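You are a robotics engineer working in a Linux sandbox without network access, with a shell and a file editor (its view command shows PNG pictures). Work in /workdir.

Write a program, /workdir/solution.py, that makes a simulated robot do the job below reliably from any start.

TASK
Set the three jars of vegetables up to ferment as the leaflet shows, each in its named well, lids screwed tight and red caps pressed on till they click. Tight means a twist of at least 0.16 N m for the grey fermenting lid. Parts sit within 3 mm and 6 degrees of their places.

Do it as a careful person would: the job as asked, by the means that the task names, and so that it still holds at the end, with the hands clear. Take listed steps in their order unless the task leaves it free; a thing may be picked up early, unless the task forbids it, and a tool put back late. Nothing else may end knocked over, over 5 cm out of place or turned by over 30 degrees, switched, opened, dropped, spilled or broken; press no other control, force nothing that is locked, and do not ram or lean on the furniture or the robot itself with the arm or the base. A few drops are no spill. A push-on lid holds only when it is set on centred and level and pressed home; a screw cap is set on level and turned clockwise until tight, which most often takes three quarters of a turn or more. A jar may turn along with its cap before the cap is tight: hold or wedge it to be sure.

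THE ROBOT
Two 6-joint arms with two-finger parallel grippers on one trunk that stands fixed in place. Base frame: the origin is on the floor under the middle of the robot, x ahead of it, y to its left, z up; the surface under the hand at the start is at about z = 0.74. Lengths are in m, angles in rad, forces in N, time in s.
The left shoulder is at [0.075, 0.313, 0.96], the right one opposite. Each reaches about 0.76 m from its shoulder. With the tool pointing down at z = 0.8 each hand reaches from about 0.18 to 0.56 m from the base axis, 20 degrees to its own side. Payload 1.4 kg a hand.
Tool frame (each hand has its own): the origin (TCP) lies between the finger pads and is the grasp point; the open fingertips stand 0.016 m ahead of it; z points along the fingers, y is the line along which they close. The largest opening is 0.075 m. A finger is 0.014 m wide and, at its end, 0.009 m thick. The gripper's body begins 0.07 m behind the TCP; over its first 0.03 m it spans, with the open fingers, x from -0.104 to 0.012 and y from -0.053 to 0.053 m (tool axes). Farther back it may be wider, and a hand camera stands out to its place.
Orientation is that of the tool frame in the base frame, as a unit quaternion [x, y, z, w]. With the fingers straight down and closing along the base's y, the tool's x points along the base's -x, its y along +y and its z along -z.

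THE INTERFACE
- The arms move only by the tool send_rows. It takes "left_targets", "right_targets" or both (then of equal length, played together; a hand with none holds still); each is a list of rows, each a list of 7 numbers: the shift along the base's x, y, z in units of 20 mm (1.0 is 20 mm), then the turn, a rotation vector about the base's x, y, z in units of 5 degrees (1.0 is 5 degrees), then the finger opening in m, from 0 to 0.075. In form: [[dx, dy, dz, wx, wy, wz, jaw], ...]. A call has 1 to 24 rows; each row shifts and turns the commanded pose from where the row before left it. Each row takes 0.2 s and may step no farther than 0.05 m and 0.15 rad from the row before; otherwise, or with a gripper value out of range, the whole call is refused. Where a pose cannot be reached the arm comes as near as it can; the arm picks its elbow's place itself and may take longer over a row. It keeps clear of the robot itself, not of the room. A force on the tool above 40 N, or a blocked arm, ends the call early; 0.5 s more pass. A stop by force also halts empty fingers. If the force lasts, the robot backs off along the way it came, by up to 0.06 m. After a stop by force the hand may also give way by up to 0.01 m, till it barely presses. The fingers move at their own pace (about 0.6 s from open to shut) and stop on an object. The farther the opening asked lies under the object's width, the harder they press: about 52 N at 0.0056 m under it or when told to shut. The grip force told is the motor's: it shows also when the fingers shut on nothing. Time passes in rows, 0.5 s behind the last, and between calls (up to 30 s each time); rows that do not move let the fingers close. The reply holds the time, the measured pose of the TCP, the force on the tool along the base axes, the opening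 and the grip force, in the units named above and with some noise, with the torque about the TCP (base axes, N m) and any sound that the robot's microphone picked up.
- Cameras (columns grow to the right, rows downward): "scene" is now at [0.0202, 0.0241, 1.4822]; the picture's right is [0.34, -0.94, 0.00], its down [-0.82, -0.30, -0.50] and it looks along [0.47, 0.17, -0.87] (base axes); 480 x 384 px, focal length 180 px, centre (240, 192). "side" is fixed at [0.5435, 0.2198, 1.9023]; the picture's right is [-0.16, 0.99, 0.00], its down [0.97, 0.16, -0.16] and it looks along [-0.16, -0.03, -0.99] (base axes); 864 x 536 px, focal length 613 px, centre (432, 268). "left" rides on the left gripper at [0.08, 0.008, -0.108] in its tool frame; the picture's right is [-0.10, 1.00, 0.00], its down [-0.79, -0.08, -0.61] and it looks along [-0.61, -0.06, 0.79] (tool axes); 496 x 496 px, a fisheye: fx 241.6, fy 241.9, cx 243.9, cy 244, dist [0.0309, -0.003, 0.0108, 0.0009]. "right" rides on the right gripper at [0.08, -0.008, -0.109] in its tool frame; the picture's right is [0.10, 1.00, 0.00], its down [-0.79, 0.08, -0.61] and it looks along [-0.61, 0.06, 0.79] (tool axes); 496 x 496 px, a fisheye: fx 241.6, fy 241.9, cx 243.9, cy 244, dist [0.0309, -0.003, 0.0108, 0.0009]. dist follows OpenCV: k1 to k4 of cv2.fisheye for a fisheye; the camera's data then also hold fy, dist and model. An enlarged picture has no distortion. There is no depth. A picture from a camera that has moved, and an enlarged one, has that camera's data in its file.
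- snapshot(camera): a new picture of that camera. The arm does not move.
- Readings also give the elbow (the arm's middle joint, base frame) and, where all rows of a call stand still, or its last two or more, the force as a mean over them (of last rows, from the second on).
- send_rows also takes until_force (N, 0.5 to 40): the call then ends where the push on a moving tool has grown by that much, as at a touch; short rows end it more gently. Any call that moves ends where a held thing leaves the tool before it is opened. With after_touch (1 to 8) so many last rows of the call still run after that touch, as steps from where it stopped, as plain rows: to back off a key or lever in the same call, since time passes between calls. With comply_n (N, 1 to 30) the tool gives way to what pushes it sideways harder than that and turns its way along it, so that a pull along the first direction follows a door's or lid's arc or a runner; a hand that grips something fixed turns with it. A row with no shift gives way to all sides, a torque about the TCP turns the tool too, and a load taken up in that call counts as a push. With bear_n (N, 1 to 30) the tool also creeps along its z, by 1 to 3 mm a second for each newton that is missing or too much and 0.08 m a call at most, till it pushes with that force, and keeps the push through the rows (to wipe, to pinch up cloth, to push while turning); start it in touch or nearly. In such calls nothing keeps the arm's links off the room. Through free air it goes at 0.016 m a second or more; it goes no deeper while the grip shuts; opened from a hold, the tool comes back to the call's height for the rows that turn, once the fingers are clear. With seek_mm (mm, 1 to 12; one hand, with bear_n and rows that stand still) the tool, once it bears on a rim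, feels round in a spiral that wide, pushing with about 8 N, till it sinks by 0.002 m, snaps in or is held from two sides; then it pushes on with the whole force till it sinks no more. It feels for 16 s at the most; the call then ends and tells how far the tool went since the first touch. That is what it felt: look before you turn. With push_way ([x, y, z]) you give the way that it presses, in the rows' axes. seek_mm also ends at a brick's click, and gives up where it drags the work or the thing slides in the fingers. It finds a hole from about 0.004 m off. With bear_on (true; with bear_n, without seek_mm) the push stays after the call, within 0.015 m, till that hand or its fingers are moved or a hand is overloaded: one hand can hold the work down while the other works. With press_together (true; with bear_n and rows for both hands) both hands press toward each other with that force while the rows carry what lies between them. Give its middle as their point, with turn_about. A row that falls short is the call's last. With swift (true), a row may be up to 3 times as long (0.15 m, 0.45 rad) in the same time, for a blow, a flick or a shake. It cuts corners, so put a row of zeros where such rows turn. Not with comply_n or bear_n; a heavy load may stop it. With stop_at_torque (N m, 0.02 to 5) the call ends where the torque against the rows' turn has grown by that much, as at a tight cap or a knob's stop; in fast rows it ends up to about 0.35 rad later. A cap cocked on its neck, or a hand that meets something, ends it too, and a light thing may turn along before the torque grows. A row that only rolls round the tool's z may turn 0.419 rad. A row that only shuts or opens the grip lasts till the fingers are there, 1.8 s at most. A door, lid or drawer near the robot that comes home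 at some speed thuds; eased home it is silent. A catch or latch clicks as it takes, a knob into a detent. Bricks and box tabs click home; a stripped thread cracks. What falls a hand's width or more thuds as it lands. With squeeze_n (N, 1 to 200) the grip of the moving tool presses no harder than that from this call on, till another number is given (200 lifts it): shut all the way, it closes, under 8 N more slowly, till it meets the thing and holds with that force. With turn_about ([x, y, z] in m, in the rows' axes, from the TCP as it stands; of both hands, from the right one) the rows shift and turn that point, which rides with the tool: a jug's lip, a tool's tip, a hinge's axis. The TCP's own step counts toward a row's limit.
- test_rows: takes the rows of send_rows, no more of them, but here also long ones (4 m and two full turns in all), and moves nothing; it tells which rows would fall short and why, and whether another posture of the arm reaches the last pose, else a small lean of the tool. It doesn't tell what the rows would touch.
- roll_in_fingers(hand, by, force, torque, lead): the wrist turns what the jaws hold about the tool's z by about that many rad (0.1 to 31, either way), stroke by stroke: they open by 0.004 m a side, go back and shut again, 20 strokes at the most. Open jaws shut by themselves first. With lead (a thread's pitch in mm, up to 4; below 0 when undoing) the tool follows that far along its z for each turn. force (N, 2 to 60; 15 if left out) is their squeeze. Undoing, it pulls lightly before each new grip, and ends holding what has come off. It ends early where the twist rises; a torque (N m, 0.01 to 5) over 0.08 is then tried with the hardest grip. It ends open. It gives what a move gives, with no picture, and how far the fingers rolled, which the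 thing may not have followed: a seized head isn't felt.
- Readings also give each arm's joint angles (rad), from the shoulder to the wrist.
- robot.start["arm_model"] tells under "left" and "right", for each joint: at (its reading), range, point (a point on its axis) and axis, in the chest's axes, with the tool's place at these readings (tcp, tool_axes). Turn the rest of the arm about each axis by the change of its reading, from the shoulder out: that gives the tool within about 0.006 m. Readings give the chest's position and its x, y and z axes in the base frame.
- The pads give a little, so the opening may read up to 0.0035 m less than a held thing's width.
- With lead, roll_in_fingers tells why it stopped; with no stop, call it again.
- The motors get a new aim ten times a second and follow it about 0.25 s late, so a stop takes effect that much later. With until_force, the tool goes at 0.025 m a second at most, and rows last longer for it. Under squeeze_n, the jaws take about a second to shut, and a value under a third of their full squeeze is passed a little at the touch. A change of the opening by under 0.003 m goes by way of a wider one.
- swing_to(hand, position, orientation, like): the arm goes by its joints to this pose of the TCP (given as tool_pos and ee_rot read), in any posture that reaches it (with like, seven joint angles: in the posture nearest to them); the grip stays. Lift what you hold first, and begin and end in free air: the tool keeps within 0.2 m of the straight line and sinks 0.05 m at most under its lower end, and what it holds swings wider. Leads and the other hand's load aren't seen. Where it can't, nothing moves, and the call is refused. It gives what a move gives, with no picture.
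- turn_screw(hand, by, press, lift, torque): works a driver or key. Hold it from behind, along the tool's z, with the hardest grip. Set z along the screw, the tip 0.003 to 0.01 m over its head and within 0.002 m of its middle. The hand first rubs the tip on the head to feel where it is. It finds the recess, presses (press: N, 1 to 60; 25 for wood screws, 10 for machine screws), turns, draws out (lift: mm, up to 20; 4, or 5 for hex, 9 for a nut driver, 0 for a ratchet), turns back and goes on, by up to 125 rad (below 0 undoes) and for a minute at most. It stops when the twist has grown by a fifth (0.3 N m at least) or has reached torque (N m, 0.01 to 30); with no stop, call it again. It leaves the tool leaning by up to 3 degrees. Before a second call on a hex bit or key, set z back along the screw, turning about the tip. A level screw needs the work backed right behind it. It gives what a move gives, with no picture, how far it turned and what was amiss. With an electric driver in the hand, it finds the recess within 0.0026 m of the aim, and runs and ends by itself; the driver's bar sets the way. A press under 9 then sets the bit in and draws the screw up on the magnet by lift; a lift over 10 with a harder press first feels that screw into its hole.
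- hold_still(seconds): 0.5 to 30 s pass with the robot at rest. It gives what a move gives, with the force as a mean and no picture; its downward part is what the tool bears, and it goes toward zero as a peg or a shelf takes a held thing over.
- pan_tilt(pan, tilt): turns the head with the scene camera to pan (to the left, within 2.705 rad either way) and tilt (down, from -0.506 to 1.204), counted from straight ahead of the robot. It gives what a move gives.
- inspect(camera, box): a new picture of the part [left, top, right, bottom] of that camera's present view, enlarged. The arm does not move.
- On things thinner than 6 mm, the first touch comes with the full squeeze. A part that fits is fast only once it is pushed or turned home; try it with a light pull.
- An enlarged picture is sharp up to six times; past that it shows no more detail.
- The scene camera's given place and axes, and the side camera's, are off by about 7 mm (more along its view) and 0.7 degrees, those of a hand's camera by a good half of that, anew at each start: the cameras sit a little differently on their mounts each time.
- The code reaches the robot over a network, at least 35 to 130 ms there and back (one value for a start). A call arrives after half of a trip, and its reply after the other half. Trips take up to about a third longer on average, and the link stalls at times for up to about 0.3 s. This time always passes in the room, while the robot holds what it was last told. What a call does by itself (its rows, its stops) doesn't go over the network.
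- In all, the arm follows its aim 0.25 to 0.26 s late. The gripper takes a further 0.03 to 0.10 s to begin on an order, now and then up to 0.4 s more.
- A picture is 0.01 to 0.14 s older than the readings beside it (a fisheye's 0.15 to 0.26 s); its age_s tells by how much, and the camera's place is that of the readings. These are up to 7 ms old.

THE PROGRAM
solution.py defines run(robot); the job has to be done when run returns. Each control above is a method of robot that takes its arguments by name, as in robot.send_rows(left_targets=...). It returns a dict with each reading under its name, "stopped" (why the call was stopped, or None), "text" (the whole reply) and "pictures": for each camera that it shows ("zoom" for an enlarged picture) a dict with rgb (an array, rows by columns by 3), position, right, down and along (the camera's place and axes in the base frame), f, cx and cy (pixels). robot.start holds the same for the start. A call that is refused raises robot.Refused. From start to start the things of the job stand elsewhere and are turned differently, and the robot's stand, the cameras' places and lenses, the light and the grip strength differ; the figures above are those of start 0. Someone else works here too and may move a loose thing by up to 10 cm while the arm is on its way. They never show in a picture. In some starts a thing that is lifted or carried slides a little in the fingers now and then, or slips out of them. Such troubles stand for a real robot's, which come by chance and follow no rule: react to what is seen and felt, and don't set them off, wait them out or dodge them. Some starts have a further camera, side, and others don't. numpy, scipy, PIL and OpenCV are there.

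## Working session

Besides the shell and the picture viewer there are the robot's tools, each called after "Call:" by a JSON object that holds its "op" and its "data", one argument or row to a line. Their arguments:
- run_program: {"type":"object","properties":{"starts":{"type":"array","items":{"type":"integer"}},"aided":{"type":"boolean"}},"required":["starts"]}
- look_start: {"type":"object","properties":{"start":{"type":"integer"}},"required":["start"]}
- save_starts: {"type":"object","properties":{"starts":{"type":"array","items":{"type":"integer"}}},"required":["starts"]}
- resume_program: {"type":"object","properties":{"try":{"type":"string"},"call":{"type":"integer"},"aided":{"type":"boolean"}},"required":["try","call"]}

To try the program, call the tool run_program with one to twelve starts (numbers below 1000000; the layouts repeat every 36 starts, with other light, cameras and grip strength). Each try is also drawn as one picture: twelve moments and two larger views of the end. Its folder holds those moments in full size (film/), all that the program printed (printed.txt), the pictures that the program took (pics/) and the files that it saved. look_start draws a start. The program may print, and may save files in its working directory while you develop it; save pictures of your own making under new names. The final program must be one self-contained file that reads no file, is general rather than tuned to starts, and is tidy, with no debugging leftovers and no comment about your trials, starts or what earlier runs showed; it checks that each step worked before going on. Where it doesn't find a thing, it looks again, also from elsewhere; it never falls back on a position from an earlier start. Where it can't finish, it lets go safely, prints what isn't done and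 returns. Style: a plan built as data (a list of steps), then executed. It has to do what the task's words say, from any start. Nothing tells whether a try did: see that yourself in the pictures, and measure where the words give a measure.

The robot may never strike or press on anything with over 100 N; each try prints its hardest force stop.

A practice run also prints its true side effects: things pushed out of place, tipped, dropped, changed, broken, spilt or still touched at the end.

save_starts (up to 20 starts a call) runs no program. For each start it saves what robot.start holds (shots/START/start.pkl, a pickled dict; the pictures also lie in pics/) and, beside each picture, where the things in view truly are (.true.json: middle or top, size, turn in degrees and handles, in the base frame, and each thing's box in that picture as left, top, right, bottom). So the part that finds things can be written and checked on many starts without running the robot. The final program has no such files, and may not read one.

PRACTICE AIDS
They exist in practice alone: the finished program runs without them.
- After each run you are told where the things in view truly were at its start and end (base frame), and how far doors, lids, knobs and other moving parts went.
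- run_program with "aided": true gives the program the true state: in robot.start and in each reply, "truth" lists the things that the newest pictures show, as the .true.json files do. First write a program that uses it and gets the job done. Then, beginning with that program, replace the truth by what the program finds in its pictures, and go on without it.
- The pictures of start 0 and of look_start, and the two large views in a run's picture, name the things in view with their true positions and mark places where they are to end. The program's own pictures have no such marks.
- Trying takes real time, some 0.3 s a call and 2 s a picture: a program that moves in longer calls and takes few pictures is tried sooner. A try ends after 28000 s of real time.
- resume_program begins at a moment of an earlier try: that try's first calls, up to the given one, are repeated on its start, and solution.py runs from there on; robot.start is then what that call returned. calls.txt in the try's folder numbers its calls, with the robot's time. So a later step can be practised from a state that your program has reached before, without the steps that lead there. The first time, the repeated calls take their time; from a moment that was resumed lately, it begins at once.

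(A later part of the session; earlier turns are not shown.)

View /workdir/dev/m.png

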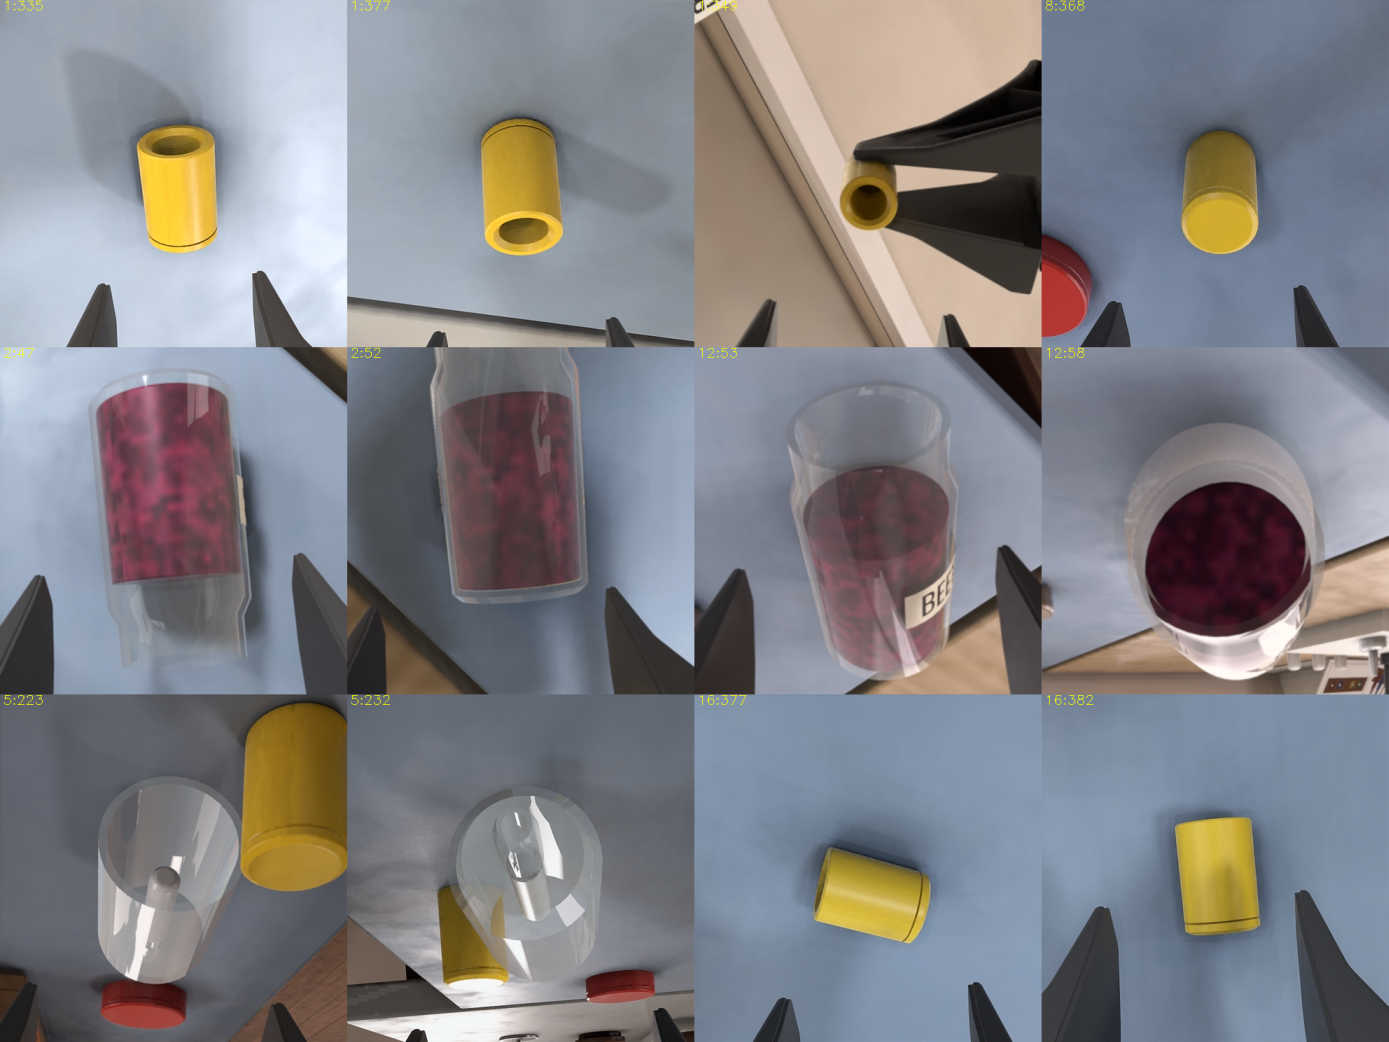

